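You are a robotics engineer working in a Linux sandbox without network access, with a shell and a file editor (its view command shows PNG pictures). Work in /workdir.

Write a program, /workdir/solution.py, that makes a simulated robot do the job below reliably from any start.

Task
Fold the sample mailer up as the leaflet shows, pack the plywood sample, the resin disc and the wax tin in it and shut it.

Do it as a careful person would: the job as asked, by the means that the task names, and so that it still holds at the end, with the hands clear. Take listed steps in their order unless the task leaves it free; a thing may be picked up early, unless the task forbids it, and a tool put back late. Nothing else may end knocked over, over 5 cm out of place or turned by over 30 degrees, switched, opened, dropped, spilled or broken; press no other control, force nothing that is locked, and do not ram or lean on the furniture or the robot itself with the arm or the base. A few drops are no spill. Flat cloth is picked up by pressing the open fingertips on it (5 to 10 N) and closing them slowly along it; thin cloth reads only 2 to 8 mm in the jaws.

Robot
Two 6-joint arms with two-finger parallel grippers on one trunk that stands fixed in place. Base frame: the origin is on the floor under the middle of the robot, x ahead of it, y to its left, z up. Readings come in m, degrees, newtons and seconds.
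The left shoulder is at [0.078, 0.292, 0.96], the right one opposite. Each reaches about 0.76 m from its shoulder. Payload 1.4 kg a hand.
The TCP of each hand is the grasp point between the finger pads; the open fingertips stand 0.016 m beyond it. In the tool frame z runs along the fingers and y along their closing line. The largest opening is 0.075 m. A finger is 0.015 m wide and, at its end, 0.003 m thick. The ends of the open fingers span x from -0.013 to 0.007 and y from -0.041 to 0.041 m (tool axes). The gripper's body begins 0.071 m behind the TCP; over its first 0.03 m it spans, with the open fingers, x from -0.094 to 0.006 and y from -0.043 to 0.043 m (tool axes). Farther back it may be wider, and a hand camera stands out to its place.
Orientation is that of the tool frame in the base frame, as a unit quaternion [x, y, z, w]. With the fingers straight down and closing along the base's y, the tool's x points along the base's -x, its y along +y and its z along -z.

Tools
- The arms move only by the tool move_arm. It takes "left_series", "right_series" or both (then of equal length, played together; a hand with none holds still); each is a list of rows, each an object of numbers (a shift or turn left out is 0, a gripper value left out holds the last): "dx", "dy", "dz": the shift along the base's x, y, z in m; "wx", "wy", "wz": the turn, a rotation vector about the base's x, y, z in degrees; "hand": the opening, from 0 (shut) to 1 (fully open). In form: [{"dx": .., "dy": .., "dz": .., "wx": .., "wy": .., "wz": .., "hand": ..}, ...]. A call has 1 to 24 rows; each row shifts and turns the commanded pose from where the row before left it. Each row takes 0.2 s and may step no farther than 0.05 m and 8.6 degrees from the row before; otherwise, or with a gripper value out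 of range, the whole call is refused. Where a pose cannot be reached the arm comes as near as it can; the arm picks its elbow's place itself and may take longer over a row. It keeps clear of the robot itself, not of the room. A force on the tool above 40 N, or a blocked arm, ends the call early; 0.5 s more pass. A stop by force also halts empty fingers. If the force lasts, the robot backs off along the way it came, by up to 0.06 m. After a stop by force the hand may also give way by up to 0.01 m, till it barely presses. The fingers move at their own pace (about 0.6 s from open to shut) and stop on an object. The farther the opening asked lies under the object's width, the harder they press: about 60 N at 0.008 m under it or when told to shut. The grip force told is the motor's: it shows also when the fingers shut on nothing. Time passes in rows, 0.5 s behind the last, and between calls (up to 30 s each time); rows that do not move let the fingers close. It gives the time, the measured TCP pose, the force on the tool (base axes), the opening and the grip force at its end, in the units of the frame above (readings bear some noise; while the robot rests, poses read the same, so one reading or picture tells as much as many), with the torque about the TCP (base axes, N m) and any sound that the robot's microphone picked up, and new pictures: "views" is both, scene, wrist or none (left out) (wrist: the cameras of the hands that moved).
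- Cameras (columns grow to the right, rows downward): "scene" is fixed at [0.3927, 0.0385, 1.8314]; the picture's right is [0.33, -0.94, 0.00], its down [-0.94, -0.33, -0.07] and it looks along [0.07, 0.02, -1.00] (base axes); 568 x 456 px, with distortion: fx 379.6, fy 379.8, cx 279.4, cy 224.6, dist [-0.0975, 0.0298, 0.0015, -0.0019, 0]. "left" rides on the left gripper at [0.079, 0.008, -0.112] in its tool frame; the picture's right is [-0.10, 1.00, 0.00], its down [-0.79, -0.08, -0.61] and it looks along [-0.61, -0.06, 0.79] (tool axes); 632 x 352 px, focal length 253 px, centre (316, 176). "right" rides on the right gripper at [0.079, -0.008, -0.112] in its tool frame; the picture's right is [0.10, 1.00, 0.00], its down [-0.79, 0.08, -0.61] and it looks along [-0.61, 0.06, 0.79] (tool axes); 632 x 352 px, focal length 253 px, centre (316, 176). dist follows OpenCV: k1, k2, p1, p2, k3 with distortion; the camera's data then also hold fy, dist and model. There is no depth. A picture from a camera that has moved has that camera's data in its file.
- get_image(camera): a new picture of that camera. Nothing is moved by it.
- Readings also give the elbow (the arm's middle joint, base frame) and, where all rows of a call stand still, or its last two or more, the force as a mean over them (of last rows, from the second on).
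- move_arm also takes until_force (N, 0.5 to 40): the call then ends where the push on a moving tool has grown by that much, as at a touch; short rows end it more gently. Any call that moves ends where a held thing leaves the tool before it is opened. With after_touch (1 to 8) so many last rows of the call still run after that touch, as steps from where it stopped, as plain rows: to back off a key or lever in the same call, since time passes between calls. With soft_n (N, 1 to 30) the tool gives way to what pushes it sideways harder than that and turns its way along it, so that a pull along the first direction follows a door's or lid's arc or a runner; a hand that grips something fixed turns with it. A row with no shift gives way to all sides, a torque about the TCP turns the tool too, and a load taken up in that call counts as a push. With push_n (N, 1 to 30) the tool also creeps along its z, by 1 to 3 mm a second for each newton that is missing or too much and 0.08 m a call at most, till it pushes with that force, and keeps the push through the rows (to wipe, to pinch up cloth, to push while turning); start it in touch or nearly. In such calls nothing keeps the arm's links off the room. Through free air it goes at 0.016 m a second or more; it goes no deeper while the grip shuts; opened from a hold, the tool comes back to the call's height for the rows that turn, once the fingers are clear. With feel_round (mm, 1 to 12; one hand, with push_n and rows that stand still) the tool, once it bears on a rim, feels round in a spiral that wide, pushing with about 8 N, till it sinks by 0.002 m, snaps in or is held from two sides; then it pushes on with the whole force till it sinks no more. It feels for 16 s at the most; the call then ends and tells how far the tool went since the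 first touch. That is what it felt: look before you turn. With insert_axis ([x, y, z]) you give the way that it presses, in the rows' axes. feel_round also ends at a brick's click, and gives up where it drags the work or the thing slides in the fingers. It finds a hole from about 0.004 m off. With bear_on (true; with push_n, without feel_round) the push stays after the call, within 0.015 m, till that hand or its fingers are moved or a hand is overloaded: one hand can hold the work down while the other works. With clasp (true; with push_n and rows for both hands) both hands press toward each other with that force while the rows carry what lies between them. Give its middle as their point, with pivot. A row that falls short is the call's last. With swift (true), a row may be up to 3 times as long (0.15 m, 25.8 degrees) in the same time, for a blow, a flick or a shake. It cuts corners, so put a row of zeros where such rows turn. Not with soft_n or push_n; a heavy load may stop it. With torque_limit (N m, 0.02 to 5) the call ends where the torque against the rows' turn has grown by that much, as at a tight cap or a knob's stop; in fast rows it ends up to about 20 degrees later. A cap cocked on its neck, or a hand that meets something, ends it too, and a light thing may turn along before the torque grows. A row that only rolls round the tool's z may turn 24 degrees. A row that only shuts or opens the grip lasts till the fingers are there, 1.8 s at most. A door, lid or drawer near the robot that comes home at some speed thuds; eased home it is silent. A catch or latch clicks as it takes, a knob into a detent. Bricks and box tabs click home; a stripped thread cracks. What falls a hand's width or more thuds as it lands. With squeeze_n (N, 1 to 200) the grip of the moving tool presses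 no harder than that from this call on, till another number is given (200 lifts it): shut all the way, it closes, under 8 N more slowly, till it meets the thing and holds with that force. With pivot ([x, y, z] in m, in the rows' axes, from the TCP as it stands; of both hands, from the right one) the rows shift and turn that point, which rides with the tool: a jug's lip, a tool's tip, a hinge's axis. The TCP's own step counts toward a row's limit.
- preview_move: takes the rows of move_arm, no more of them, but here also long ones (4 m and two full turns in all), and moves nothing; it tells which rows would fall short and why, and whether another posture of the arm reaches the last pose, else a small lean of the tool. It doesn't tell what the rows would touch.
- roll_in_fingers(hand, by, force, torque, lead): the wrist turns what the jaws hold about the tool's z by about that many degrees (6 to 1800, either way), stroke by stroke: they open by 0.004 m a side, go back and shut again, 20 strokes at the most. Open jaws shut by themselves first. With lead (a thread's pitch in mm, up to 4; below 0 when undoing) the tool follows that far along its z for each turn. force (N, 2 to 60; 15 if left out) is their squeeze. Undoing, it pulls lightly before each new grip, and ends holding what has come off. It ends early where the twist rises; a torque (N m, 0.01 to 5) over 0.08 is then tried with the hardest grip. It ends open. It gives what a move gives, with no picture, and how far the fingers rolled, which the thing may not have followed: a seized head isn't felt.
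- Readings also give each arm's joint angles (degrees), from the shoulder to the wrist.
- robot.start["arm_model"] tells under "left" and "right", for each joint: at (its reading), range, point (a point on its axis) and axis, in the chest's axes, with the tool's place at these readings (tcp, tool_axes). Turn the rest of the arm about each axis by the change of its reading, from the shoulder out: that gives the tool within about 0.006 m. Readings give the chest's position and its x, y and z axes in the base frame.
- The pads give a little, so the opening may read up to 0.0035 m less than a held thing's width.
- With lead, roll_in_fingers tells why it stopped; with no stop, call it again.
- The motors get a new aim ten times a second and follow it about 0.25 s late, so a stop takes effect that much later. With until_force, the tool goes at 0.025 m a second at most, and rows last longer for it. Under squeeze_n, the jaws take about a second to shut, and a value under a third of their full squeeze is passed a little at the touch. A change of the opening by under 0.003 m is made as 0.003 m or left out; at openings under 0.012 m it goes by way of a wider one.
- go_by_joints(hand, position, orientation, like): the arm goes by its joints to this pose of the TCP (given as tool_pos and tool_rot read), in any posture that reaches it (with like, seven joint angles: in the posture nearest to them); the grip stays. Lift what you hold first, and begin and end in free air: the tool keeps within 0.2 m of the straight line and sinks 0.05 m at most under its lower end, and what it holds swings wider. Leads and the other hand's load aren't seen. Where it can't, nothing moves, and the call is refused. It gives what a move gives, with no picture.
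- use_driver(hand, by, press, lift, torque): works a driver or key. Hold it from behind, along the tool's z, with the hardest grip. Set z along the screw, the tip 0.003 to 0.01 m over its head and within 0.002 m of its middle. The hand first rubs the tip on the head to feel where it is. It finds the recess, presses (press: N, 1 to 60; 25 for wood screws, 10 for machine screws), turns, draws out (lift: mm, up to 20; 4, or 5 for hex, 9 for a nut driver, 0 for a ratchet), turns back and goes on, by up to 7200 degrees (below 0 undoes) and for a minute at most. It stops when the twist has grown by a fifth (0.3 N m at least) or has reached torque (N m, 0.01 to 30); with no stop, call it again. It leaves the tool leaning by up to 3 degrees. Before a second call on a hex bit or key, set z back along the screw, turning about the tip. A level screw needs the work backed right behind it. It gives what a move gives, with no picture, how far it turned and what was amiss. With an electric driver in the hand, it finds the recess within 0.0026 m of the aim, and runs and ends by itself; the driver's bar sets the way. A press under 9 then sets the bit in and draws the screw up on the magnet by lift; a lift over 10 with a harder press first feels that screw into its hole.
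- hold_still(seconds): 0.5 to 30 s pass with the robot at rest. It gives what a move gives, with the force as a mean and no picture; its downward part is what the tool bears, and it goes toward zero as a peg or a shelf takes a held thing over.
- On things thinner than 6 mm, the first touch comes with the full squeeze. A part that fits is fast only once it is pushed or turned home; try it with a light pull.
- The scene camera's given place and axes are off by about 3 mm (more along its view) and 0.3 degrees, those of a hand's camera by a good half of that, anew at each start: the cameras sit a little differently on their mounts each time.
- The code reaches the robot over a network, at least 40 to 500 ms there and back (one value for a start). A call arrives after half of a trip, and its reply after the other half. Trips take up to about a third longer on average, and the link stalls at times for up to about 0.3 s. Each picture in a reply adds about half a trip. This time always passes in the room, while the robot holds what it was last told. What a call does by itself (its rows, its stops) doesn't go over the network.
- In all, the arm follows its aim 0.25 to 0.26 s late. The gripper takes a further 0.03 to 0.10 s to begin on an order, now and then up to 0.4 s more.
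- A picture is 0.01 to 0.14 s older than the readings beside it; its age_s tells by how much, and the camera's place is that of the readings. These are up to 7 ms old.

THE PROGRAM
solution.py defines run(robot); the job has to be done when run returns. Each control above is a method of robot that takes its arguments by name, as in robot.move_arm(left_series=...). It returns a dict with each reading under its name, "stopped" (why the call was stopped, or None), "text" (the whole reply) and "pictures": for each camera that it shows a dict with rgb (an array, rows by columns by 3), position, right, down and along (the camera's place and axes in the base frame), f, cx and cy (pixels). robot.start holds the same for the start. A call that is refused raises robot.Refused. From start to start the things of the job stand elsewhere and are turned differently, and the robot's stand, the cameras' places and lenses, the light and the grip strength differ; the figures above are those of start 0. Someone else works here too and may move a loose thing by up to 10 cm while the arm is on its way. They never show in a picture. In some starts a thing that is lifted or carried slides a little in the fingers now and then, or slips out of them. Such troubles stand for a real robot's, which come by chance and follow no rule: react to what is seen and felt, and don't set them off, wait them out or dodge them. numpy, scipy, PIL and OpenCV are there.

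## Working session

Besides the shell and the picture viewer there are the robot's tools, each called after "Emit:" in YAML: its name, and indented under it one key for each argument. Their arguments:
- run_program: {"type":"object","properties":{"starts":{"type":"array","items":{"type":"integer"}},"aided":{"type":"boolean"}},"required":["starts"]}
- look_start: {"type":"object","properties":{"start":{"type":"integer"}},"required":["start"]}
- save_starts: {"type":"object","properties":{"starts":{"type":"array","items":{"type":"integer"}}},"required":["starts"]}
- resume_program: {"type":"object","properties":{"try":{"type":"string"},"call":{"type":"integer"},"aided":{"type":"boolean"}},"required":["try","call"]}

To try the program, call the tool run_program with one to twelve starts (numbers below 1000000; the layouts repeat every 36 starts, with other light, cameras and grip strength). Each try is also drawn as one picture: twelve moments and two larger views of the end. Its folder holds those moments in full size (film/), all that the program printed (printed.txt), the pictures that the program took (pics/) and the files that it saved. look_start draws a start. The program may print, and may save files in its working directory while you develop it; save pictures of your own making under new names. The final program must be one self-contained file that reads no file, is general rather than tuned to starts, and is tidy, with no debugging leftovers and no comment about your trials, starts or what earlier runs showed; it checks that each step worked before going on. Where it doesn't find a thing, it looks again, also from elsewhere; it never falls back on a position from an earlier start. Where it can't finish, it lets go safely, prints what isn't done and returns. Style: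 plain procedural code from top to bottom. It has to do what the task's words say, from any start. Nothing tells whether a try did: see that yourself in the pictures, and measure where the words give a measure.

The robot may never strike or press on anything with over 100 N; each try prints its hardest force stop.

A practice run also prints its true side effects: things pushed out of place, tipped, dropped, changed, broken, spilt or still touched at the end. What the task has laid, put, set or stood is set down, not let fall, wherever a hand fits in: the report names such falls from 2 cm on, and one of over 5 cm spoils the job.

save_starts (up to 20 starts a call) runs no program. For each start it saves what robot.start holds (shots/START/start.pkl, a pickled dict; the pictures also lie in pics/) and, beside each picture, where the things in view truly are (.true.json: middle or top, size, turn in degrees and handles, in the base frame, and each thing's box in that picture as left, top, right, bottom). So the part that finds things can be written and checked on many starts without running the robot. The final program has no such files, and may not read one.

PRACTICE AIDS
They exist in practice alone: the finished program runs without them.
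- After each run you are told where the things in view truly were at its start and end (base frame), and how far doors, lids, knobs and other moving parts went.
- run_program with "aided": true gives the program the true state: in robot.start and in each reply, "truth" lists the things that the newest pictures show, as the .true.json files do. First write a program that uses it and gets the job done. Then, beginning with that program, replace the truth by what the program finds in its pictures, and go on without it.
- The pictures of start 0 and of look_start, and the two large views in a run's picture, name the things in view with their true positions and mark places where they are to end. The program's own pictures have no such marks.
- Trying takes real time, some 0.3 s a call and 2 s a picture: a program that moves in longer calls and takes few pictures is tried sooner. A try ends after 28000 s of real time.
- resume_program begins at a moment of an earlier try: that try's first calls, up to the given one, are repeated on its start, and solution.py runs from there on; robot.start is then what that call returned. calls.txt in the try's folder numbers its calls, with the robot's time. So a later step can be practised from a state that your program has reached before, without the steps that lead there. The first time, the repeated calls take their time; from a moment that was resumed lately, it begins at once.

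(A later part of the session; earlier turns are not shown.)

```bash
cd /workdir && cat src/e_arrange.py src/y_main.py
```

```text
# ---------------------------------------------------------------- arranging the table

HAND_FOR = {PLY: "right", DISC: "right", TIN: "left"}
PACKING_LEAN = {PLY: 31, DISC: 39, TIN: 25}
GRASP_HEIGHT = 7.0
MIDDLE = 45j
FRICTION_RADIUS = 135.0
WORK_X = 397.0


def pose_at(place, height, tool, opening=0.0):
    """The pose with the fingertips at this height over a place of the table."""
    return np.array([*place[:2], TABLE + height]) - tool @ TIP, tool, opening


def bearing_of(hand, place):
    return np.degrees(np.arctan2(place[1] - 300 * SIDE[hand], place[0] - 60))


def aside(hand, x=300, y=390):
    return pose_at((x, y * SIDE[hand]), 200, held(-75 * SIDE[hand], 8, 180), 75)


def way_to(hand, pose, height):
    """Up to a height, across with the wrist turning the way it can, and down to the pose."""
    start, end = (shifted(p, [0, 0, max(0, TABLE + height - (p[0] + p[1] @ TIP)[2])]) for p in (aimed(hand), pose))
    places = np.linspace(start[0], end[0], 7)[1:-1]
    angles = np.linspace(inverse(hand, *start[:2]), inverse(hand, *end[:2]), 7)[1:-1]
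    return [start, *[(place, forward(hand, q)[1], start[2]) for place, q in zip(places, angles)], end, pose]


def travel(hand, pose, height=70, speed=200):
    return go(hand, *way_to(hand, pose, height), speed=speed)


def sweep_views():
    """Views of the whole table by all cameras, with the hands out of the way, and again from other places."""
    for x, y in ((300, 390), (260, 520), (450, 330), (250, 230)):
        move(250, **{hand: way_to(hand, aside(hand, x, y), 200) for hand in HANDS})
        yield [shoot(name) for name in ("scene", *HANDS)]


def search_mailer():
    for views in sweep_views():
        before = belief()
        if find_mailer(views[0]) > 0.3 and look("scene")[0] > 0.6:
            return views
        recall(before)
    raise Trouble("the mailer is not to be seen")


def search_items(items):
    missing = list(items)
    for views in sweep_views():
        for item in list(missing):
            score, place = max((find_item(item, view) for view in views), key=lambda found: found[0])
            if score > 0.45:
                S["items"][item] = place
                missing.remove(item)
        if not missing:
            return
    raise Trouble(f"the {missing[0]} is not to be seen")


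def survey():
    """Finds the mailer, the table's edge, the leaflet and the samples, and learns how the wrists truly stand."""
    views = search_mailer()
    S["leaflet"] = find_leaflet(views[0])
    middle = mailer_frame()[1] + mailer_frame()[0] @ [0, MIDDLE.imag, 0]
    for height, out, turned in ((130, 170, 0), (70, 160, 35)):
        paths = {}
        for hand in HANDS:
            place = np.clip(middle[:2] + [2 * turned - 110, 0], [260, -60], [430, 110]) + [0, out * SIDE[hand]]
            heading = np.degrees(np.arctan2(*(middle[:2] - place)[::-1]))
            paths[hand] = [pose_at(place, height, held(np.clip(heading, -85, 85), 8, 180), 75)]
        move(250, **paths)
        look(*HANDS)
    S["edge"] = find_table_edge(next(sweep_views()))
    search_items(SIZE)


def grasp_for(item, place, leans):
    """The heading and lean with which the hand can take or put the item at this place, or None."""
    hand, room = HAND_FOR[item], free_room([item])
    bearing = bearing_of(hand, place)
    if item == PLY:
        headings = sorted((place[2] + 90, place[2] - 90), key=lambda heading: abs(wrap(heading - bearing)))
    else:
        headings = [bearing - SIDE[hand] * angle for angle in (60, 30, 0, 90, -30, -60)]
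    for least in (14, 4):
        for lean in leans:
            for heading in headings:
                tool = held(heading, lean, heading + 180)
                fingers = complex(*place[:2]) + np.array([37j, -37j]) * np.exp(1j * np.radians(heading))
                if room_at(room, fingers).min() > least and all(
                        reachable(hand, pose_at(place, height, tool)) for height in (0, 65)):
                    return heading, lean
    return None


def draw_near(item):
    """Hooks the fingers behind an item that lies too far away, and draws it towards the shoulder."""
    hand, place = HAND_FOR[item], S["items"][item]
    bearing = bearing_of(hand, place)
    tool, outward = held(bearing - 90 * SIDE[hand], 52, bearing + 180), np.array([cos(bearing), sin(bearing), 0])
    behind = place + outward * ((footprint(item, place[2]) @ outward[:2]).max() + 24)
    if margin(hand, pose_at(behind, 35, tool)) < 0 or (place - 130 * outward)[0] < S["edge"] + 50:
        raise Trouble(f"the {item} lies out of reach")
    if not travel(hand, pose_at(behind, 8, tool), 40, 120):
        return
    go(hand, pose_at(behind - 130 * outward, 8, tool), speed=80)
    go(hand, pose_at(behind - 115 * outward, 70, tool))
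    S["items"][item] = place - 120 * outward


def holds(item):
    return -6 < S["reply"][HAND_FOR[item] + "_opening"] * 1000 - SIZE[item][0] < 4


def tip_height(hand):
    return (true_arm(hand)[0] + true_arm(hand)[1] @ TIP)[2] - TABLE


def pick(item, leans):
    """Takes an item off the table; returns the lean of the grasp, or None where no grasp of these leans reaches it."""
    hand, opening = HAND_FOR[item], SIZE[item][0] + 26
    ahead, missed = 0.0, False
    for _ in range(8):
        grasp = grasp_for(item, S["items"][item], leans)
        if grasp is None:
            return None
        heading, lean = grasp
        tool, forward_way = held(heading, lean, heading + 180), np.array([cos(heading), sin(heading), 0])
        travel(hand, pose_at(S["items"][item], 60, tool, opening), 70)
        score, place = find_item(item, shoot(hand), S["items"][item], 130)
        say(f'see {item} {score:.2f} {place} was {S["items"][item]} grasp {heading:.0f} {lean}')
        if score < 0.4:
            search_items([item])
            continue
        moved, S["items"][item] = place - S["items"][item], place
        if missed and abs(moved @ forward_way) > 5:
            ahead += 3 * np.sign(moved @ forward_way)
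        twist, missed = wrap(2 * moved[2]) / 2, False
        if np.hypot(*moved[:2]) > 22 or abs(twist) > 15 or grasp_for(item, place, [lean]) is None:
            continue
        tool, place = turn([0, 0, twist]) @ tool, place + forward_way * (ahead + lean / 8) * (item != PLY)
        go(hand, pose_at(place, 32, tool, opening), speed=90)
        if go(hand, pose_at(place, GRASP_HEIGHT, tool, opening), speed=70):
            go(hand, pose_at(place, GRASP_HEIGHT, tool), squeeze_n=25)
            S["grasp height"] = max(GRASP_HEIGHT, tip_height(hand))
            go(hand, pose_at(place, S["grasp height"] + 29, tool), speed=90)
            say(f'lifted {item} at {S["grasp height"]:.1f}', hand)
            if holds(item):
                S["carried"] = item
                return lean
        go(hand, pose_at(place, GRASP_HEIGHT + 4, tool, opening), pose_at(place, 60, tool, opening), squeeze_n=200)
        missed = True
    raise Trouble(f"the {item} cannot be picked up")


def release(item, play):
    """Lowers the item till it stands, and opens the fingers by so much."""
    hand = HAND_FOR[item]
    press(hand, 6, 3)
    go(hand, (*aimed(hand)[:2], SIZE[item][0] + play), squeeze_n=200)
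    S["carried"] = None


def carry(item, place, tool):
    """Carries the item in the hand to a place, just high enough to pass over the others."""
    hand, height = HAND_FOR[item], S["grasp height"] + 29
    travel(hand, pose_at(place, height, tool), height, 130)


def set_down(item, place, tool):
    """Sets the item in the hand down at a place of the table; False if it has slipped out on the way."""
    hand = HAND_FOR[item]
    carry(item, place, tool)
    if not holds(item):
        go(hand, (*aimed(hand)[:2], 75), squeeze_n=200)
        S["carried"] = None
        return False
    go(hand, pose_at(place, S["grasp height"] + 6, tool), speed=70)
    release(item, 20)
    let_go(hand, 55)
    S["items"][item] = np.array(place, float)
    return True


def park(item):
    """Puts an item aside, clear of the folding, and turned so that it is easy to pack."""
    hand = HAND_FOR[item]
    for _ in range(5):
        lean = pick(item, (min(31, PACKING_LEAN[item]), 15, 0, 30, 40, -15, -28, -34, -39))
        if lean is None:
            draw_near(item)
            continue
        room, first = free_room([item]), max(S["edge"] + 65, 380 if item == PLY else 330)
        r, origin = mailer_frame()
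        blank = (EDGE @ r.T + origin)[:, :2]
        for place in [(x, y * SIDE[hand], 90) for y in (410, 470) for x in np.arange(first, 560, 20)]:
            grasp = grasp_for(item, place, [lean])
            free = min(room_at(room, place[0] + 1j * place[1]) - 25, np.linalg.norm(blank - place[:2], axis=1).min())
            if grasp and free > 55 and grasp_for(item, place, [PACKING_LEAN[item]]):
                break
        else:
            place, grasp = S["items"][item], None
        if set_down(item, place, held(grasp[0], lean, grasp[0] + 180) if grasp else aimed(hand)[1]):
            say(f'parked {item} {np.array(place)}', hand)
            return
        search_items([item])
    raise Trouble(f"the {item} cannot be put aside")


def edge_pushes():
    """All pushes on the flat blank's rim, as complex numbers counted from its middle.

    Returns the rim, and for each push the finger's place, the outward direction there, the blank's shift and turn
    for each mm of the finger's way, and the length of that way."""
    room = cv2.distanceTransform(1 - filled((600, 600), [panel[3] + 300 for panel in PANELS.values()]), cv2.DIST_L2, 5)
    free = room[tuple(np.round(EDGE + 18 * EDGE_NORMAL + 300).astype(int).T[:2])] > 16
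    points, outward = EDGE @ [1, 1j, 0] - MIDDLE, EDGE_NORMAL @ [1, 1j, 0]
    straight = (np.roll(outward, 2) / np.roll(outward, -2)).real > 0.85
    chosen, slant, length = (grid.ravel() for grid in np.meshgrid(
        np.flatnonzero(free & straight)[::4], (-16, 0, 16), (12, 25, 42, 65, 95, 130, 175, 230)))
    force = -outward[chosen] * np.exp(1j * np.radians(slant))
    spin = (points[chosen].conj() * force).imag / FRICTION_RADIUS ** 2 + 1e-9
    speed = abs(force + 1j * spin * points[chosen])
    return points[free][::6], points[chosen] + 4 * outward[chosen], outward[chosen], force / speed, spin / speed, length


RIM, PUSH_AT, PUSH_OUT, PUSH_SHIFT, PUSH_SPIN, PUSH_LENGTH = edge_pushes()


def pushed(middle, facing, shares):
    """The blank's middle and facing after these shares of each push, and the finger's place."""
    spin = np.exp(1j * PUSH_SPIN * PUSH_LENGTH * np.array(shares)[:, None])
    middles = middle + facing * PUSH_SHIFT * (spin - 1) / (1j * PUSH_SPIN)
    return middles, facing * spin, middles + facing * spin * PUSH_AT


def remoteness(middle, facing, goal):
    """How far the blank is from its goal; far to the side, where the samples wait, counts more."""
    off = middle - goal
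    return np.hypot(np.hypot(off.real, 0.6 * off.imag), 220 * np.angle(facing * 1j)) + np.maximum(0, abs(off.imag) - 90)


def rate_pushes(middle, facing, goal, room):
    """The blank's middle and facing after each push, and how far it then is from the goal; infinite if unsafe."""
    middles, facings, fingers = pushed(middle, facing, (0, 0.25, 0.5, 0.75, 1))
    fingers[0] += 12 * facing * PUSH_OUT
    gaps = room_at(room, middles[..., None] + facings[..., None] * RIM).min(2)
    arm = fingers - 60 - 300j * np.sign(fingers[2].imag)
    outward = (np.diff(fingers, axis=0) / arm[1:]).real * abs(arm[1:]) / abs(np.diff(fingers, axis=0))
    safe = ((gaps.min(0) >= min(14, gaps[0, 0])) & (middles.real.min(0) > min(S["edge"] + 70, middle.real - 2))
            & (fingers.real.min(0) > max(S["edge"] + 16, 235)) & (room_at(room, fingers).min(0) > 45)
            & (abs(arm[1:]) < 530 - 100 * outward).all(0) & (abs(arm) < 640).all(0))
    return middles[-1], facings[-1], np.where(safe, remoteness(middles[-1], facings[-1], goal), np.inf)


def push_tool(hand, track):
    """An attitude in which the fingertips trail the wrist all along this track, so that they cannot dig in."""
    way = (track[-1] - track[0]) / abs(track[-1] - track[0])
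    arm = track.mean() - 60 - 300j * SIDE[hand]
    runs = np.gradient(track) / abs(np.gradient(track))
    headings = sorted(-SIDE[hand] * np.array([25, 70, 115]), key=lambda a: abs(wrap(a - np.angle(way, deg=True))))
    for back in (0, 14, 28, 40):
        lean = 24 * way - back * arm / abs(arm)
        for heading in headings:
            tool = held(heading, min(abs(lean), 48), np.angle(lean, deg=True))
            trail = ((tool @ [-44, 0, -180]) @ [1, 1j, 0] / runs).real
            if trail.min() > 35 and all(reachable(hand, pose_at((z.real, z.imag), height, tool))
                                        for z in track[[0, len(track) // 2, -1]] for height in (0, 60)):
                return tool
    return None


def strokes(goal, shortest):
    """Strokes of a fingertip that take the blank towards its goal, the best first: track, force and result.

    Each push on the rim is rated together with the best one after it. Where none helps, the fingertip drags the
    blank by its top, which then follows about half of the way."""
    r, origin = mailer_frame()
    facing, room = complex(*r[:2, 0]), free_room()
    middle = complex(*origin[:2]) + facing * MIDDLE
    middles, facings, first = rate_pushes(middle, facing, goal, room)
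    order = np.argsort(first)[:np.isfinite(first).sum()]
    order = np.r_[order[:50], order[50:650:6]]
    second = np.array([min(first[k], rate_pushes(middles[k], facings[k], goal, room)[2].min() + 5) for k in order])
    for k, after in sorted(zip(order, second), key=lambda pair: 0.25 * first[pair[0]] + pair[1]):
        if after < max(60, remoteness(middle, facing, goal) - 30) and PUSH_LENGTH[k] > shortest:
            middles, facings, fingers = pushed(middle, facing, np.linspace(0, 1, int(PUSH_LENGTH[k] / 45) + 2))
            yield np.r_[fingers[0, k] + 12 * facing * PUSH_OUT[k], fingers[1:, k]], 7, middles[-1, k], facings[-1, k]
    for length, start in [(length, start) for length in (70, 45, 25) for start in (-0.5, -1, -1.5)]:
        way = (goal - middle) * min(1, length / abs(goal - middle))
        track = middle + way * np.linspace(start, start + 2, 5)
        if track.real.min() > S["edge"] + 25:
            yield track, 12, middle + way, facing


def stroke(hand, tool, track, force):
    """Draws a fingertip along a track, bearing down lightly."""
    places = np.c_[track.real, track.imag]
    if abs(aimed(OTHER[hand])[0][1]) < 380:
        go(OTHER[hand], aside(OTHER[hand]), speed=250)
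    if not travel(hand, pose_at(places[0], 7, tool), 60):
        travel(hand, aside(hand), 130)
        return
    press(hand, force, 3)
    level, lead = (aimed(hand)[0] + tool @ TIP)[2] - TABLE, np.zeros(2)
    lowest = level - 5
    for place in places[1:]:
        if not go(hand, pose_at(place + lead, level, tool), speed=110):
            break
        miss = pose_at(place, level, tool)[0] - true_arm(hand)[0]
        lead = np.clip(lead + 0.8 * miss[:2], -15, 15)
        level = max(lowest, level + np.clip((lift_force(hand) - force) / 4, -1.5, 3))
    go(hand, shifted((*true_arm(hand)[:2], 0.0), [0, 0, 60]))


def blank_goal():
    """The pose for the flat blank: before the robot with the lid away, between the table's edge and the leaflet."""
    return np.array([max(min(WORK_X, leaflet_at(0, 110) - 266), S["edge"] + 92), 0, -90])


def slide_blank():
    """Pushes the flat blank by its rim till it lies at its goal."""
    goal, shortest = blank_goal(), 0
    for _ in range(24):
        off = S["x"][POSE] - goal
        if abs(off[0]) < 9 and abs(off[1]) < 20 and abs(wrap(off[2])) < 3:
            S["x"][2] = wrap(S["x"][2])
            return
        for track, force, middle, facing in strokes(complex(*goal[:2]) - 1j * MIDDLE, shortest):
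            hand = "left" if track.mean().imag > 0 else "right"
            tool = push_tool(hand, track)
            if tool is not None:
                break
        else:
            raise Trouble("the hands cannot get at the blank")
        stroke(hand, tool, track, force)
        end = middle - facing * MIDDLE
        S["x"][POSE] = end.real, end.imag, np.angle(facing, deg=True)
        may_have_slid(12, 6)
        if not look("scene")[0]:
            search_mailer()
        look(hand)
        stalled = np.linalg.norm((S["x"][POSE] - goal - off) * [1, 1, 3]) < 7
        shortest = shortest + 20 if stalled else 0
        say(f'{hand} {force} planned {end:.0f} {np.angle(facing, deg=True):.0f} est {S["x"][POSE]}')
    raise Trouble("the blank will not go to its place")


# ---------------------------------------------------------------- the job

def begin(robot):
    start_state()
    S.update(robot=robot, reply=robot.start, items={}, packed={}, locked=[], carried=None, clicks=0)
    S["sent"] = {hand: (*read_pose(hand), 75.0) for hand in HANDS}


def arrange():
    survey()
    note('edge', S['edge']); say('surveyed'); est(); things()
    for item in sorted(SIZE, key=lambda item: S["items"][item][0]):
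        if abs(S["items"][item][1]) < 350:
            park(item)
    slide_blank()
    say('placed'); est(); things()


def pack_all():
    for item in SIZE:
        if item not in S["packed"]:
            pack(item)


def withdraw():
    """Lets go of whatever the hands hold, and takes them out of the way."""
    wait(0.5)
    S["sent"] = {hand: (*read_pose(hand), S["sent"][hand][2]) for hand in HANDS}
    item = S["carried"]
    if item and holds(item):
        hand, place = HAND_FOR[item], S["items"][item]
        heading, lean = grasp_for(item, place, (PACKING_LEAN[item], 15, 0)) or (0, 0)
        tool = held(heading, lean, heading + 180)
        travel(hand, pose_at(place, 40, tool), 90)
        set_down(item, place, tool)
    for hand in HANDS:
        go(hand, (*aimed(hand)[:2], max(30, aimed(hand)[2])), squeeze_n=200)
        travel(hand, aside(hand), 130)


STAGES = [("laying out the blank", arrange),
          ("creasing the front and back walls", lambda: lift_walls("right", "left")),
          ("standing them up", lambda: stand_walls("right", "left")),
          ("folding in the left ears", lambda: fold_ears("left")),
          ("folding in the right ears", lambda: fold_ears("right")),
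          ("locking the side walls", lock_sides),
          ("packing the samples", pack_all),
          ("folding the wings and the flap", fold_wings_and_flap),
          ("shutting the lid", shut_box)]


def attempt(step):
    """Runs a step; returns what went wrong, or None."""
    try:
        step()
    except (Trouble, S["robot"].Refused, ValueError, cv2.error) as error:
        note('TROUBLE', error)
        return str(error) or "a step has failed"
    return None


def run(robot):
    begin(robot)
    for k, (_, stage) in enumerate(STAGES):
        note('== stage', k)
        trouble = attempt(stage)
        if trouble:
            attempt(withdraw)
            trouble = attempt(stage)
        if trouble:
            attempt(withdraw)
            print(f"Stopped because {trouble}. Not done: {'; '.join(name for name, _ in STAGES[k:])}.")
            return
        checkpoint()
    attempt(withdraw)
    print("The mailer is folded, packed and shut.")
```

```bash
cd /workdir && cat src/f_fold.py
```

```text
# ---------------------------------------------------------------- folding

def check(crease, *names, slid=3.0):
    """Looks how a crease stands after it was bent, and where the mailer has slid to."""
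    may_have_slid(slid, slid / 2.5)
    shares = look("scene", *names, guesses=[{crease: angle} for angle in range(0, 111, 10)])
    say('check ' + crease); est()
    if max(shares) < 0.5:
        raise Trouble("the mailer does not look as it should")
    return folds()[crease]


def stand_by(**places):
    """Takes the hands to places beside the mailer, each given as for at(), and makes sure how the mailer lies."""
    for _ in range(5):
        before = S["x"][POSE].copy()
        move(220, **{hand: way_to(hand, at(hand, *place), 110) for hand, place in places.items()})
        may_have_slid(2, 1)
        if look("scene", *HANDS)[0] < 0.55:
            search_mailer()
        elif not put_right() and abs(S["x"][POSE] - before).max() < 15:
            return
    raise Trouble("the mailer does not stay where the hands can work on it")


def put_right():
    """Moves a mailer that has strayed back to where both hands can work on it; says whether it did."""
    goal = np.array([max(WORK_X, S["edge"] + 60), 0, -90])
    off = S["x"][POSE] - goal
    astray = abs(off[1]) > 55 or abs(off[2]) > 11
    if folds()["front"] < 15:
        if astray or abs(S["x"][0] - blank_goal()[0]) > 20:
            slide_blank()
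            return True
    elif folds()["front"] < 55:
        if abs(off[0]) > 14:
            shove_blank(-off[0])
            return True
    elif astray or not 382 < S["x"][0] < max(430, goal[0] + 16):
        slide_box(goal)
        return True
    return False


def shove_blank(way):
    """Shoves the blank away from the chest, or towards it, by the edges of both side walls."""
    sense = np.sign(way)
    tool, ahead = held(70, 14, 60) if way > 0 else held(90, 30, -90), mailer_frame()[0] @ [0, sense, 0]
    move(**{hand: way_to(hand, at(hand, (190, -60 * sense, 7), tool), 100) for hand in HANDS})
    for hand in HANDS:
        press(hand, 8, 3)
    move(60, **{hand: [shifted(aimed(hand), ahead * (abs(way) + 14) - [0, 0, 2])] for hand in HANDS})
    move(**{hand: [shifted(aimed(hand), -28 * ahead + [0, 0, rise]) for rise in (5, 100)] for hand in HANDS})
    S["x"][0] += way
    check("front", *HANDS, slid=8)


def grip_front(hand, force=24):
    """Takes the front wall between the jaws and presses the box on the table."""
    tool, y = held(180, 14, 0), -47.5 - 42 * cos(folds()["front"])
    go(hand, at(hand, (63, y - 12, 100), tool, 36), at(hand, (56, y, 72), tool, 36), at(hand, (48, y, 38), tool, 36))
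    go(hand, at(hand, (48, y, 38), tool))
    press(hand, force, 5)
    say('front gripped', hand)


def free_front(hand):
    go(hand, shifted(aimed(hand), [0, 0, true_arm(hand)[0][2] - aimed(hand)[0][2]]))
    go(hand, (*aimed(hand)[:2], 30))
    let_go(hand, 55)


def slide_box(goal):
    """Slides the box to a pose by its front wall."""
    hand = "left" if S["x"][1] > 0 else "right"
    move(220, **{OTHER[hand]: way_to(OTHER[hand], aside(OTHER[hand]), 130),
                 hand: way_to(hand, at(hand, (165, -50, 130), held(160, 20, 0), 36), 130)})
    grip_front(hand, 5)
    tip = tip_of(hand)
    S["x"][POSE] = goal
    go(hand, at(hand, tip, held(180, 14, 0)), speed=50)
    free_front(hand)
    go(hand, at(hand, (165, -50, 130), held(160, 20, 0), 36))
    check("front", hand, slid=8)


def poke(hand, name, y, tool, pushes, lift, enough):
    """Gets a flat panel to stand off the table, by a push on its edge and a quick lift through two places."""
    def pad(x, z):
        return at(hand, (x, y, z), tool, 60, -1)

    edge = 135.5 if name == "wing" else 219.0
    go(hand, pad(edge + 8, 45))
    look(hand)
    for push in pushes:
        go(hand, pad(edge + 7, 5))
        press(hand, 10, 4)
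        touch = level = tip_of(hand, -1)[2]
        for depth in (-5, 5, 13, push - 5, push):
            go(hand, pad(edge - depth, level), speed=40)
            level = max(touch - 2.5, level + np.clip((lift_force(hand) - 7) / 5, -1, 2.5))
        say(f'push {push} touch {touch:.1f} level {level:.1f}', hand, finger=-1)
        go(hand, pad(lift[0][0] - push, lift[0][1] + touch), pad(lift[1][0], lift[1][1] + touch), speed=250)
        wait(2)
        say('up', hand, finger=-1)
        go(hand, pad(edge, lift[1][1]), pad(edge + 12, 45))
        expect({hand + " " + name: 16}, 12)
        if name == "top":
            expect({hand + " outer": 2, hand + " inner": 2}, 3)
        may_have_slid(1.5, 0.7)
        look(hand)
        say('free', hand, finger=-1); est()
        if free_edge(hand, "wing" if name == "wing" else "inner", edge)[2] > enough:
            return
    raise Trouble(f"the {hand} {name} does not come up")


def free_edge(hand, panel, x):
    """Where the point of a panel is now that lay at this x when flat."""
    r, shift = panel_frames(own_folds(hand))["right " + panel]
    return r @ [x, 160 if panel == "wing" else 0, 0] + shift


def lid_tool(angle):
    return held(*[np.interp(angle, [0, 40, 75, 110, 146], values) for values in
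                  ([65, 62, 85, 130, 170], [52, 52, 48, 42, 35], [-25, -27, -10, 10, 20])])


def too_far(hand):
    """How far the flat wing lies beyond easy reach, or too near the leaflet; the hands then lean to the front."""
    x, y, _ = at(hand, (240, 136, 0), DOWN)[0]
    return np.clip(max(np.hypot(x - 60, y - 300 * SIDE[hand]) - 477, 1.7 * (x + 95 - leaflet_at(y, 60))), 0, 100)


def lift_by_wing(hand, crease, angle):
    """Slides a finger under the raised wing to its root, and bends the blank up about a crease that is held down."""
    far = too_far(hand)
    tool, y = held(80 - 0.25 * far, 54, -12 - 0.25 * far), 165 - 0.13 * far

    def root(lift, x=80):
        return at(hand, turn([lift, 0, 0]) @ [x, y - crease, 0] + [0, crease, 0], tool)

    wedged = at(hand, (89, y, 5), tool)
    if go(hand, at(hand, (150, y, 60), tool), at(hand, (146, y, 5), tool)) and go(hand, wedged, speed=60):
        say('wedged', hand)
        go(hand, root(5, 84), *map(root, np.linspace(12, angle, 7)), speed=120)
        wait(3)
        say('lifted', hand)
        go(hand, *map(root, np.linspace(angle, 22, 6)[1:]))
    go(hand, root(18, 150))


def own_folds(hand, **changes):
    """The creases' angles with this hand's end of the box taken as the right one."""
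    angles = {name.replace(hand, "right"): angle for name, angle in folds().items() if OTHER[hand] not in name}
    return {**angles, **{name if name in PANELS else "right " + name.replace("_", " "): angle
                         for name, angle in changes.items()}}


def ear_tool(name, angle):
    if name == "front ear":
        return held(45, 33, -10)
    return held(*[np.interp(angle, [0, 45, 90, 120, 155], values) for values in
                  ([45, 45, 45, 48, 55], [43, 41, 42, 42, 42], [-15, -18, -55, -80, -92])])


def fold_ear(hand, name):
    """Sweeps an ear round till it nearly lies on its wall, so that it springs back to square."""
    def pose(angle, gap=0.0):
        return against(hand, "right " + name, (122, -64 if name == "front ear" else 66),
                       own_folds(hand, **{name: angle}), ear_tool(name, angle), gap)

    r, _ = mailer_frame()
    outward = r @ [-SIDE[hand], 0, 0]
    start = folds()[hand + " " + name]
    go(hand, shifted(pose(start, 10), 50 * outward + [0, 0, 50]), pose(start, 10))
    say('before', hand)
    follow(hand, map(pose, (25, 50, 75, 100, 122, 142, 157, 160)))
    wait(3)
    say('held', hand)
    go(hand, *[pose(angle, 4) for angle in (135, 110, 85, 65)])
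    go(hand, shifted(pose(65, 4), 50 * outward + [0, 0, 50]))
    expect({hand + " " + name: 92}, 8)


def push_front(hand, angles, seconds):
    """Bends the front wall in through these angles."""
    tool = held(180, 38, 0)

    def pose(angle, gap=0.0):
        spot = (38, -46.5 - np.interp(angle, [28, 60, 90], [26, 38, 47]))
        return against(hand, "front", spot, own_folds(hand, front=angle), tool, gap, level=True)

    start = folds()["front"]
    go(hand, shifted(pose(start, 12), [0, 0, 50]), pose(start, 12))
    follow(hand, map(pose, angles), mailer_frame()[0] @ [0, 12 if start < 50 else 3, 0])
    wait(seconds)
    say('held', hand)
    go(hand, *[pose(angle, 4) for angle in (130, 110, 90, 70) if angle < angles[-1]])
    go(hand, at(hand, (100, -100, 90), tool))
    expect({"front": 81}, 4)


def push_back(hand, angles, seconds):
    """Bends the back wall in through these angles, by a push on the far corner of the flap."""
    def pose(angle, gap=0.0):
        bent = np.interp(angle, [start, start + 20], [0, 10 if start < 55 else 4])
        return against(hand, "flap", (64, 215), own_folds(hand, back=angle, lid=bent), lid_tool(angle), gap)

    start, outward = folds()["back"], mailer_frame()[0] @ [-SIDE[hand], 0, 0]
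    go(hand, at(hand, (200, 60, 150), lid_tool(start)), shifted(pose(start, 14), 100 * outward), pose(start, 14))
    follow(hand, map(pose, angles))
    wait(seconds)
    say('held', hand)
    go(hand, *[pose(angle, 4) for angle in (125, 105, 85, 65) if angle < angles[-1]])
    go(hand, shifted(pose(65, 4), 110 * outward))
    expect({"back": 79, "lid": 2}, 4)


def flatten_wing(hand):
    """Pinches the wing that served as a handle flat against the lid, so that the side wall can roll past it."""
    r, shift = panel_frames(folds())["lid"]
    tool = turn([folds()["back"] + folds()["lid"] - 90, 0, 0]) @ held(180, 55, 0)

    def jaws(x, ahead, opening):
        return at(hand, r @ [x, 152, CARD / 2 + ahead] + shift, tool, opening)

    go(hand, at(hand, (190, 20, 130), held(160, 50, 0), 56), jaws(160, 12, 56), jaws(76, 12, 56))
    go(hand, jaws(76, 0, 0))
    wait(3)
    say('wing pinched', hand)
    go(hand, jaws(76, 6, 44))
    go(hand, jaws(160, 6, 44), at(hand, (190, 0, 130), held(130, 36, 0), 44))
    expect({hand + " wing": 14}, 6)


def tilted(tilt, lean=30):
    """Jaws across a side wall, the hand tilted outward, and leaning to the front to keep clear of the lid."""
    return turn([0, tilt, 0]) @ held(90, lean, -90)


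def crease_side(hand):
    """Stands a side's inner wall up by a push on its edge, and bends it far back, so that it stays square."""
    def pad(x, z, tilt):
        return at(hand, (x, -20, z), tilted(tilt, 26), 70, -1)

    if free_edge(hand, "inner", 219)[2] < 14:
        poke(hand, "top", -20, tilted(6, 26), (24, 26, 28, 28, 30, 32), [(210, 30), (175, 62)], 9)
    x, _, z = free_edge(hand, "inner", 219)
    z = max(6, z - 8)
    go(hand, pad(x + 12, z, 20), pad(x - 3, z, 20))
    go(hand, pad(194, max(z, 26), 20), pad(181, 46, 20), pad(163, 56, 22))
    go(hand, pad(147, 47, 28), pad(129, 41, 32), pad(113, 31, 35), pad(107, 20, 35))
    wait(3)
    say('over', hand, finger=-1)
    go(hand, pad(125, 36, 35), pad(150, 48, 28), pad(180, 45, 10), pad(195, 100, 10))
    expect({hand + " top": 88, hand + " inner": 5, hand + " outer": 2}, 6)


def raise_side(hand):
    """Lifts the outer wall by the standing inner wall, so that it stays off the table."""
    def grip(outer, opening=0.0):
        tilt = -0.1 * outer
        tip = 98.2 + 58 * cos(outer) + 36 * sin(tilt), -14, 1.3 + 58 * sin(outer) + 36 * cos(tilt)
        return at(hand, tip, tilted(tilt), opening)

    go(hand, shifted(grip(0, 44), [0, 0, 60]), grip(0, 44))
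    go(hand, grip(0), squeeze_n=30)
    say('gripped', hand)
    go(hand, *map(grip, (15, 30, 45, 60, 76)))
    wait(2)
    say('raised', hand)
    go(hand, *map(grip, (60, 45)))
    go(hand, grip(45, 50), squeeze_n=200)
    go(hand, at(hand, (135, -15, 125), tilted(0), 46), at(hand, (190, -15, 120), tilted(25), 46))
    expect({hand + " outer": 42, hand + " top": 66, hand + " inner": 0}, 8)


def across(hand, x, z, opening=0.0):
    return at(hand, (x, 0, z), tilted(0, 32), opening)


def roll_side(hand):
    """Takes the side's top between the jaws, rolls it over the ears and squeezes it; False where it is blocked."""
    def jaws(x, z, tilt, opening):
        return at(hand, (x, np.interp(z, [10, 38], [0, -8]) if tilt < 10 else -8 - tilt / 6, z),
                  tilted(tilt, 32 - tilt / 7), opening, -1)

    go(hand, jaws(215, 50, 52, 54), jaws(176, 18, 52, 54), jaws(150, 15, 52, 54))
    say('before', hand, finger=-1)
    if not follow(hand, [jaws(*values) for values in (
            (134, 28, 52, 54), (115, 43, 52, 54), (100, 48, 50, 54), (99, 48, 38, 54), (100, 44, 20, 52),
            (102, 38, 2, 48), (103, 24, 0, 44), (103, 12, 0, 40))]):
        say('BLOCKED', hand, finger=-1)
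        go(hand, across(hand, 100, 95, 54))
        return False
    go(hand, across(hand, 89, 12, 30))
    go(hand, across(hand, 89, 12), squeeze_n=200)
    go(hand, across(hand, 94, 12))
    tab(hand, 'squeezed')
    return True


def drag_inner(hand, wall):
    """Draws the inner wall down with the jaws closed lightly across the side; a hard grip would clamp it."""
    for _ in range(6):
        go(hand, across(hand, wall, 30, 20))
        go(hand, across(hand, wall, 30), squeeze_n=17)
        if S["reply"][hand + "_grip_force"] < 25:
            break
    for z in (24, 18, 12, 7):
        if not go(hand, across(hand, wall, z), speed=35) or lift_force(hand) > 27:
            break
    tab(hand, 'dragged 17')
    go(hand, (*aimed(hand)[:2], 20), squeeze_n=200)


def seat_tab(hand):
    """Works the squeezed inner wall down till its tab clicks into the slot, and then right home."""
    clicks, wall = S["clicks"], tip_of(hand)[0]
    go(hand, across(hand, wall, 12, 20))
    for _ in range(4):
        drag_inner(hand, wall)
        if S["clicks"] > clicks:
            drag_inner(hand, wall)
            break
    go(hand, across(hand, wall, max(20, tip_of(hand)[2]), 30))
    tab(hand, 'open')
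    go(hand, at(hand, (wall, -7, 78), tilted(0), 30), at(hand, (wall, -10, 90), tilted(0), 30))


def lift_walls(holder, worker):
    """Gives the front and back creases a first bend, lifting the blank by a wing of the lid."""
    stand_by(**{holder: ((90, 90, 110), held(120, 24, -45), 60),
                worker: ((170, 130 - 0.4 * too_far(worker), 100), held(90, 22, -77), 60)})
    if folds()["back"] > 28:
        return
    far = too_far(worker)
    if folds()[worker + " wing"] < 25:
        hold(holder, (58, 128), held(120, 24 + 0.06 * far, -45 - 0.2 * far))
        poke(worker, "wing", 166 - 0.13 * far, held(90, 22 + 0.14 * far, -77), (22, 23, 25, 25, 27, 29),
             [(130, 22), (101, 36)], 19)
    for crease, y, spot, tool, angle, enough in (
            ("front", -46.5, (-10, -59), held(175, 16 + 0.08 * far, -40 - 0.2 * far), 74, 22),
            ("back", 46.5, (45, 20), held(180, 35, -25), 87, 35)):
        if folds()[crease] > enough:
            continue
        for more in (0, 5, 9):
            go(holder, shifted(aimed(holder), [0, 0, 50]), at(holder, (50, 20, 90), tool))
            hold(holder, spot, tool, 20)
            may_have_slid(2, 1)
            look(worker)
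            lift_by_wing(worker, y, angle + more)
            go(holder, shifted(aimed(holder), [0, 0, 12]), speed=15)
            move(**{holder: [shifted(aimed(holder), [0, 0, 50])],
                    worker: [at(worker, (190, 90 - 0.6 * too_far(worker), 120), held(85, 30, -12))]})
            expect({crease: enough + 7, worker + " wing": 32}, 6)
            if check(crease, holder, worker, slid=10 if crease == "front" else 4) > enough:
                break
        else:
            raise Trouble(f"the {crease} wall does not lift")


def stand_walls(holder, worker):
    """Bends the front wall and then the back wall far in, so that they spring back upright."""
    for _ in range(3):
        stand_by(**{holder: ((150, 0, 100), held(160, 30, 0)), worker: ((190, -20, 110), held(130, 33, 0))})
        hold(holder, (45, 22), held(180, 30, 0), 30)
        go(worker, at(worker, (110, -112, 90), held(180, 36, 0)))
        may_have_slid(2, 1)
        look(worker)
        start = folds()["front"]
        push_front(worker, [start + 6, *[a for a in (48, 62, 77, 92, 107, 122, 136, 148, 150) if a > start + 10]], 8)
        let_go(holder, 70)
        if check("front", worker) > 75:
            break
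    else:
        raise Trouble("the front wall does not stand")
    for _ in range(3):
        stand_by(**{holder: ((150, 15, 110), held(120, 30, -5)), worker: ((200, -20, 120), held(130, 36, 0))})
        hold(holder, (150, 25), held(90, 30, -5), 28)
        start = folds()["back"]
        push_back(worker, [start + 10, *[a for a in (70, 90, 108, 124, 136, 143) if a > start + 15]], 8)
        let_go(holder, 70)
        if check("back", holder) > 74:
            break
    else:
        raise Trouble("the back wall does not stand")
    for _ in range(2):
        flatten_wing(worker)
        if check(worker + " wing", worker) < 19:
            break


def hold_bottom(holder, worker):
    """Presses the box down from inside, at the end that is not worked on."""
    tool = held(90, 31, -65)
    stand_by(**{holder: ((190, -22, 115), tool), worker: ((200, 0, 110), held(60, 35, -10))})
    go(holder, at(holder, (55, -18, 110), tool))
    hold(holder, (48, -2), tool, 25)
    may_have_slid(1, 0.5)


def leave_bottom(holder):
    tool = held(90, 31, -65)
    go(holder, *[at(holder, place, tool) for place in ((48, -4, 30), (50, -8, 80), (55, -18, 110), (190, -22, 115))])


def fold_ears(worker):
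    hold_bottom(OTHER[worker], worker)
    for name in ("back ear", "front ear"):
        for _ in range(3):
            fold_ear(worker, name)
            expect({wall: folds()[wall] for wall in ("front", "back")}, 4)
            if check(worker + " " + name, worker, slid=1) > 72:
                break
        else:
            raise Trouble(f"the {worker} {name} does not stay in")
    go(worker, at(worker, (200, 0, 110), held(60, 35, -10)))
    leave_bottom(OTHER[worker])


def square_walls(worker):
    """Nudges the front and back walls upright again, so that the ears lie where the side walls will come."""
    go(worker, at(worker, (200, 0, 130), held(70, 38, -10)))
    push_back(worker, (78, 88, 92), 1.5)
    go(worker, at(worker, (200, 0, 130), held(120, 38, 0)), at(worker, (130, -90, 110), held(180, 38, 0)))
    push_front(worker, (82, 89, 92), 1.5)
    go(worker, at(worker, (200, -40, 110), held(130, 20, 0)))
    say('squared')


def check_side(hand):
    """Looks how far a side has got: the angles of its outer wall and its top."""
    names = [hand + " " + name for name in ("outer", "top", "inner")]
    go(hand, at(hand, (190, -15, 110), tilted(15), 60))
    may_have_slid(1.5, 0.7)
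    look(hand, "scene", guesses=[dict(zip(names, angles)) for angles in (
        (0, 0, 0), (2, 25, 4), (2, 55, 5), (2, 88, 5), (20, 75, 3), (45, 55, 3), (46, 58, 58), (89, 72, 104))])
    say('side'); est()
    return folds()[names[0]], folds()[names[1]]


def lock_side(worker):
    """Stands a side's outer wall up and rolls its inner wall in, till the tab clicks or two tries have failed."""
    def of(*names):
        return [worker + " " + name for name in names]

    hold_bottom(OTHER[worker], worker)
    clicks, rolls, nudges = S["clicks"], 0, 0
    for _ in range(11):
        outer, top = check_side(worker)
        if outer < 28 and top < 62:
            crease_side(worker)
        elif outer < 28:
            raise_side(worker)
        elif not S["locked"] and nudges <= rolls + (folds()["back"] < 77):
            square_walls(worker)
            nudges += 1
        else:
            rolls += 1
            if roll_side(worker):
                seat_tab(worker)
            expect(dict(zip(of("outer", "top", "inner"), (89, 72, 104))), 8)
            if S["clicks"] > clicks or rolls == 2:
                break
    if S["clicks"] > clicks:
        S["locked"].append(worker)
        expect(dict.fromkeys(of("outer", "top", "inner", "front ear", "back ear"), 90), 2)
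        expect({"front": 88, "back": 87.5}, 2)
        go(worker, at(worker, (170, -10, 110), tilted(15)))
    else:
        check_side(worker)
    leave_bottom(OTHER[worker])
    may_have_slid(4, 1.5)
    expect({hand + " wing": folds()[hand + " wing"] for hand in HANDS}, 6)
    look("scene", *HANDS)
    say(f'locked {S["locked"]}'); est()


def lock_sides():
    """Locks both sides. One that will not click is tried again after the other, which squares the walls."""
    for worker in HANDS * 3:
        if worker not in S["locked"]:
            lock_side(worker)
    if len(S["locked"]) < 2:
        raise Trouble("a side wall's tab does not click into its slot")
```

```bash
cd /workdir && cat src/g_pack.py src/h_shut.py; cat dev.py t19.py util.py; ls runs | tail -14; ls runs/074_start1010 runs/074_start1010/pics shots/1010
```

```text
# ---------------------------------------------------------------- packing

PLACE_IN_BOX = {PLY: (53, 0), DISC: (-53, 19), TIN: (-7, -10)}
TRAIL = 3.0


def in_box(place):
    """A place on the table, with its yaw, in the mailer's frame."""
    r, origin = mailer_frame()
    return np.array([*(r.T @ ([*place[:2], TABLE] - origin))[:2], wrap(2 * (place[2] - S["x"][POSE][2])) / 2])


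def look_in_box(hand, items):
    """Looks into the box from its end, and notes where these items lie in it, as far as they are seen there."""
    travel(hand, at(hand, (50, -38, 110), held(180, 17, -90), 75), 110)
    may_have_slid(2, 1)
    look(hand)
    view = shoot(hand)
    for item in items:
        score, place = find_in_box(item, view)
        say(f'in box {item} {score:.2f} {in_box(place)}')
        if score > 0.45 and (abs(in_box(place)[:2]) < (80, 35)).all():
            S["packed"][item] = in_box(place)
    things()
    go(hand, at(hand, (190, -45, 110), held(130, 20, -45), 70))


def place_for(item):
    """The place in the box, near the usual one, where the item and the fingers keep clear of what lies there."""
    half = SIZE[item][0] / 2
    needed = np.vstack([footprint(item, 0), [[s * (half + 8), y] for s in (1, -1) for y in (-10, 8)]])
    others = [np.float32(footprint(other, yaw) + [x, y]) for other, (x, y, yaw) in S["packed"].items()]

    def merit(place):
        room = [-cv2.pointPolygonTest(other, tuple(point), True) for other in others for point in needed + place]
        return min([5, *room]) - 0.04 * np.linalg.norm(place - np.array(PLACE_IN_BOX[item]))

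    ys = [y for y in range(-13, 20) if SIZE[item][1] / 2 - 37 <= y <= 41 - SIZE[item][1] / 2]
    return max([PLACE_IN_BOX[item], *[(x, y) for x in range(-55, 56, 2) for y in ys[::2]]], key=merit)


def slide_in_fingers(item):
    """How far ahead of the fingertips the item sits. The disc is seen too nearly edge on for that."""
    hand = HAND_FOR[item]
    if item == DISC:
        return 0.0
    tip = true_arm(hand)[0] + true_arm(hand)[1] @ TIP
    score, place = find_item(item, shoot(hand), tip, 24, tip_height(hand) - S["grasp height"])
    ahead = (in_box(place) - in_box(tip))[1]
    say(f'in hand {item} {score:.2f} {ahead:.1f}', hand)
    return ahead if score > 0.4 and abs(ahead) > 5 else 0.0


def put_in(item):
    """Carries the item in the hand into the box and sets it down there; False if that does not work out."""
    hand, lean, low = HAND_FOR[item], PACKING_LEAN[item], S["grasp height"]
    beside, tool, _ = at(hand, (300, -18, 0), tilted(0, lean))
    carry(item, beside + tool @ TIP, tool)
    go(hand, at(hand, (185, -18, low + 29), tilted(0, lean)))
    may_have_slid(2, 1)
    look(hand)
    ahead = slide_in_fingers(item)
    things()
    if not holds(item) or abs(ahead) > 14:
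        return False
    x, y = np.array(place_for(item)) * [-SIDE[hand], 1] - [TRAIL, ahead]
    tool = tilted(-np.sign(x) * np.interp(abs(x), [30, 50], [0, 11]), lean)
    go(hand, at(hand, (160, -18, low + 79), tool), at(hand, (x, -12, low + 79), tool))
    for shift in (0, 4, -4, 7):
        go(hand, at(hand, (x + shift, y, low + 69), tool))
        if not holds(item):
            return False
        follow(hand, [at(hand, (x + shift, y, low + z), tool) for z in (49, 29, 17, 9)], speed=70)
        say(f'lowered at {x + shift:.0f} {y:.0f}', hand)
        if tip_of(hand)[2] < low + 14:
            break
    else:
        go(hand, at(hand, (x, y, low + 69), tool), at(hand, (x, -12, low + 79), tool),
           at(hand, (185, -18, low + 79), tool))
        return False
    release(item, 6)
    say('released', hand)
    (x, y, _), opening = tip_of(hand), aimed(hand)[2]
    go(hand, at(hand, (x, y, 45), tool, opening), at(hand, (x, y - 4, 90), tool, opening), speed=90)
    go(hand, at(hand, (max(x, 30), -35, 110), tilted(0, 25), opening))
    return True


def pack(item):
    hand = HAND_FOR[item]
    for _ in range(6):
        if pick(item, [PACKING_LEAN[item]]) is None:
            park(item)
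            continue
        if not put_in(item) and holds(item):
            beside, tool, _ = at(hand, (300, -18, 0), tilted(0, PACKING_LEAN[item]))
            if set_down(item, [*(beside + tool @ TIP)[:2], S["x"][POSE][2]], tool):
                continue
        go(hand, (*aimed(hand)[:2], SIZE[item][0] + 6), squeeze_n=200)
        S["carried"] = None
        look_in_box(hand, [*S["packed"], item])
        if item in S["packed"]:
            del S["items"][item]
            go(hand, aside(hand), speed=250)
            return
        search_items([item])
    raise Trouble(f"the {item} cannot be packed")


# ---------------------------------------------------------------- shutting

SHUT_HEIGHT = 63.0


def fold_wing(hand):
    """Sweeps a wing forward with one finger, till the jaws can pinch it against the lid."""
    tool = held(180, 55, 0)
    r, shift = panel_frames(folds())["lid"]
    _, lid, z = r @ [0, 151, CARD / 2] + shift

    def front_pad(x, y):
        return at(hand, (x, lid + y, z), tool, max(0, 14 - y), 1)

    go(hand, at(hand, (175, 20, 130), held(160, 50, 0)), at(hand, (160, lid + 30, z), held(165, 55, 0)),
       front_pad(124, 30))
    say('behind', hand, finger=1)
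    follow(hand, [front_pad(*place) for place in ((124, -5), (122, -20), (114, -31), (101, -37), (86, -39), (70, -36),
                                                  (60, -28))])
    go(hand, at(hand, (58, lid - 4, z), tool, 42))
    go(hand, at(hand, (58, lid - 4, z), tool, 13))
    wait(3)
    say('pinched', hand)
    go(hand, at(hand, (58, lid - 4, z), tool, 42))
    go(hand, front_pad(62, -54))
    go(hand, front_pad(115, -54), at(hand, (170, 5, 130), held(160, 50, 0), 68),
       at(hand, (190, -50, 115), held(130, 20, 0), 54))
    expect({hand + " wing": 94}, 8)
    expect({"lid": folds()["lid"]}, 5)


def on_lid(panel, y, lid, flap, x=0.0, depth=0.0):
    """Where a point of the lid or the flap is at these angles; depth counts from the outer face inward."""
    r, shift = panel_frames({"back": np.interp(lid, [-6, 0, 9], [85, 89, 91]), "lid": lid, "flap": flap})[panel]
    return r @ [x, y, depth] + shift


def bend_flap(hand):
    """Grips the flap by its corner and turns it forward, while the lid is kept from coming along."""
    def grip(lid, flap, opening=0.0, out=0.0):
        tip = on_lid("flap", 219 + 0.5 * out, lid, flap, 58 + 0.87 * out, CARD / 2)
        return at(hand, tip, turn([lid + flap - 2, 0, 0]) @ held(180, 58, 0), opening)

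    lid, flap = folds()["lid"], folds()["flap"]
    go(hand, at(hand, (150, 20, 190), held(165, 50, 0), 40), grip(lid, flap, 40, 50), grip(lid, flap, 40))
    go(hand, grip(lid, flap))
    say('flap gripped', hand)
    follow(hand, [grip(*angles) for angles in ((-3, 20), (-7, 42), (-11, 62), (-14, 82)) if angles[1] > flap])
    wait(3)
    say('flap bent', hand)
    go(hand, grip(-12, 64), grip(-4, 48))
    go(hand, grip(-4, 48, 24))
    go(hand, grip(-4, 48, 24, 60))
    expect({"lid": -3, "flap": 47}, 6)


def over_lid(pitch):
    return turn([pitch, 0, 0]) @ held(180, 10, 0)


def on_top(hand, lid, pitch, opening):
    """The pose with the rear finger on the lid, at this angle of the lid."""
    return at(hand, on_lid("lid", 166, lid, 90, 22), over_lid(pitch), opening, -1)


def tuck_flap(hand):
    """Pinches the flap's crease, and brings the lid down with the flap led in behind the front wall.

    Where the lid is blocked, the hand goes back the way it came, and the result is False."""
    def pinch(lid, flap, pitch, slack, gap=0.0):
        spot = np.interp(lid, [62, 70], [35, 26])
        opening = min(52, spot * sin(flap) / cos(lid - pitch) + 2 + slack) if flap > 90 else 52
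        return at(hand, on_lid("flap", 194.3 + spot, lid, flap, 22, -gap), over_lid(pitch), opening, 1)

    for _ in range(3):
        before, above = S["x"][POSE].copy(), shifted(pinch(folds()["lid"], folds()["flap"], 14, 0, 14), [0, 0, 22])
        go(hand, at(hand, (120, 60, 215), held(170, 35, -45), 52), above)
        may_have_slid(2, 1)
        look("scene", *HANDS)
        say('above flap'); est()
        if abs(S["x"][POSE] - before).max() < 10:
            break
    lid, flap = folds()["lid"], folds()["flap"]
    way = [pinch(*values) for values in (
        (lid, flap, 14, 0, 14), (lid, flap, 12, 0), (4, 62, 10, 0), (8, 82, 8, 0), (10, 100, 6, 12), (11, 114, 5, 7),
        (13, 126, 5, 0), (24, 126, 12, 0), (35, 126, 19, 0), (45, 126, 25, 0), (54, 126, 30, 0), (62, 124, 33, 0),
        (70, 118, 25, 0))]
    go(hand, way[0])
    if not follow(hand, way[1:], speed=80):
        reached = np.argmin([np.linalg.norm(pose[0] - true_arm(hand)[0]) for pose in way])
        if reached < len(way) - 2:
            go(hand, *way[reached::-1], above, speed=80)
            say('blocked', hand)
            return False
    go(hand, on_top(hand, 78, 15, 35), speed=80)
    say('in', hand)
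    return True


def press_lid(hand):
    """Presses the lid down; True if it goes right home."""
    go(hand, on_top(hand, 82, 0, 50), on_top(hand, 88, 0, 50), speed=60)
    say('down', hand)
    for force in (15, 26):
        press(hand, force, 4)
        height = tip_of(hand, -1)[2]
        say('pressed', hand, finger=-1)
        if height < SHUT_HEIGHT:
            break
    wait(3)
    let_go(hand, 50)
    return height < SHUT_HEIGHT


def fold_wings_and_flap():
    beside = ((165, -40, 130), held(160, 30, 0), 30)
    for holder, worker in (HANDS[::-1], HANDS):
        stand_by(left=beside, right=beside)
        grip_front(holder)
        may_have_slid(4, 1.5)
        look(worker)
        for _ in range(3):
            fold_wing(worker)
            if check(worker + " wing", worker) > 85:
                break
        else:
            raise Trouble(f"the {worker} wing does not stay in")
        free_front(holder)
    for _ in range(3):
        stand_by(left=beside, right=beside)
        grip_front("left")
        bend_flap("right")
        free_front("left")
        go("left", at("left", (190, -40, 130), held(150, 30, 0), 60))
        if check("flap", *HANDS, slid=4) > 32:
            return
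    raise Trouble("the flap does not stay bent")


def shut_box():
    for _ in range(3):
        if folds()["lid"] > 62:
            travel("right", shifted(on_top("right", 82, 0, 50), [0, 0, 45]), 130)
        tucked = folds()["lid"] > 62 or tuck_flap("right")
        home = tucked and press_lid("right")
        expect({"lid": 91 if home else 73 if tucked else 8, "flap": 102 if tucked and not home else 88}, 4)
        expect({"back": 91}, 1)
        move(200, **{hand: way_to(hand, at(hand, (190, -20, 130), held(160, 30, 0), 60), 130) for hand in HANDS})
        may_have_slid(6, 3)
        shares = look("scene", *HANDS,
                      guesses=[{"lid": lid, "flap": flap} for lid in range(0, 81, 10) for flap in (45, 75)])
        say(f'shut {np.array(shares) * 100}'); est()
        if shares[0] < 0.5:
            raise Trouble("the mailer does not look as it should")
        if home and folds()["lid"] > 82 and min(shares) > 0.8:
            return
    raise Trouble("the lid does not stay shut")
import glob,pickle,sys,os,time
from PIL import Image
exec(''.join(open(f).read() for f in sorted(glob.glob('/workdir/src/[a-y]_*.py'))))
np.set_printoptions(precision=1,suppress=True,linewidth=220)
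from mont import mont
import util
from fit0 import true_pose
def overlay(name,pic,k=1):
    cam=camera(name,pic); im=pic['rgb'].copy(); m=robot_mask(name,cam); im[m]=im[m]*0.7+np.array([0,0,50])
    im=cv2.resize(im,None,fx=k,fy=k,interpolation=cv2.INTER_CUBIC)
    for u in outline(cam)[1]: cv2.circle(im,tuple(np.round((u+.5)*k-.5).astype(int)),1,(0,255,255),-1)
    return im
import glob,json,re,numpy as np,sys
rows={}
for f in glob.glob('shots/*/pics/000_scene.json')+glob.glob('runs/*/pics/000_scene.json'):
    s=int(re.search(r'(?:shots/|start)(\d+)',f).group(1)); c=json.load(open(f)); rows[s]=c
far=[s for s,c in rows.items() if c['along'][2]>-0.93]
print(len(rows),'starts;',len(far),'slanted')
P=np.array([[*c['position'],c['f'],c['along'][2]] for s,c in rows.items() if s not in far]); print('others min',P.min(0),'max',P.max(0))
for s in sorted(far): c=rows[s]; print(s,s%36,c['position'],c['along'],c['f'])
import json,pickle,numpy as np,cv2
from PIL import Image
def truth(s):
    T={}
    for c in ['scene','left','right']:
        for t in json.load(open(f'shots/{s}/pics/000_{c}.true.json'))['things']: T[t['name']]=t
    return T
def start(s): return pickle.load(open(f'shots/{s}/start.pkl','rb'))
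def project(cam,P):
    P=np.asarray(P,float); d=P-np.array(cam['position'])
    z=d@np.array(cam['along']); x=d@np.array(cam['right'])/z; y=d@np.array(cam['down'])/z
    if cam.get('dist') is not None:
        k1,k2,p1,p2,k3=cam['dist']; r2=x*x+y*y; g=1+k1*r2+k2*r2**2+k3*r2**3
        x,y=x*g+2*p1*x*y+p2*(r2+2*x*x),y*g+p1*(r2+2*y*y)+2*p2*x*y
    return np.stack([cam['f']*x+cam['cx'],cam.get('fy',cam['f'])*y+cam['cy']],-1)
def rect(cam,c,yaw,xr,yr,res,z=0.743):
    xs=np.arange(xr[0],xr[1],res); ys=np.arange(yr[1],yr[0],-res)
    X,Y=np.meshgrid(xs,ys); a=np.radians(yaw)
    P=np.stack([c[0]+X*np.cos(a)-Y*np.sin(a),c[1]+X*np.sin(a)+Y*np.cos(a),np.full_like(X,z)],-1)
    uv=project(cam,P).astype(np.float32)
    return cv2.remap(cam['rgb'],uv[...,0],uv[...,1],cv2.INTER_CUBIC)
073_start93
073_start99
074_start1008
074_start1009
074_start1010
074_start1011
074_start1013
074_start1014
074_start1015
074_start1016
074_start1019
074_start1021
074_start1022
074_start1023
runs/074_start1010:
calls.txt
film
film.png
pics
printed.txt
solution.py

runs/074_start1010/pics:
000_left.json
000_left.png
000_right.json
000_right.png
000_scene.json
000_scene.png
002_scene.json
002_scene.png
003_left.json
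003_left.png
004_right.json
004_right.png
006_scene.json
006_scene.png
007_left.json
007_left.png
008_right.json
008_right.png
010_scene.json
010_scene.png
011_left.json
011_left.png
012_right.json
012_right.png
014_scene.json
014_scene.png
015_left.json
015_left.png
016_right.json
016_right.png
024_scene.json
024_scene.png
025_left.json
025_left.png
026_right.json
026_right.png
028_scene.json
028_scene.png
029_left.json
029_left.png
030_right.json
030_right.png
032_scene.json
032_scene.png
033_left.json
033_left.png
034_right.json
034_right.png
036_scene.json
036_scene.png
037_left.json
037_left.png
038_right.json
038_right.png

shots/1010:
pics
start.pkl
```

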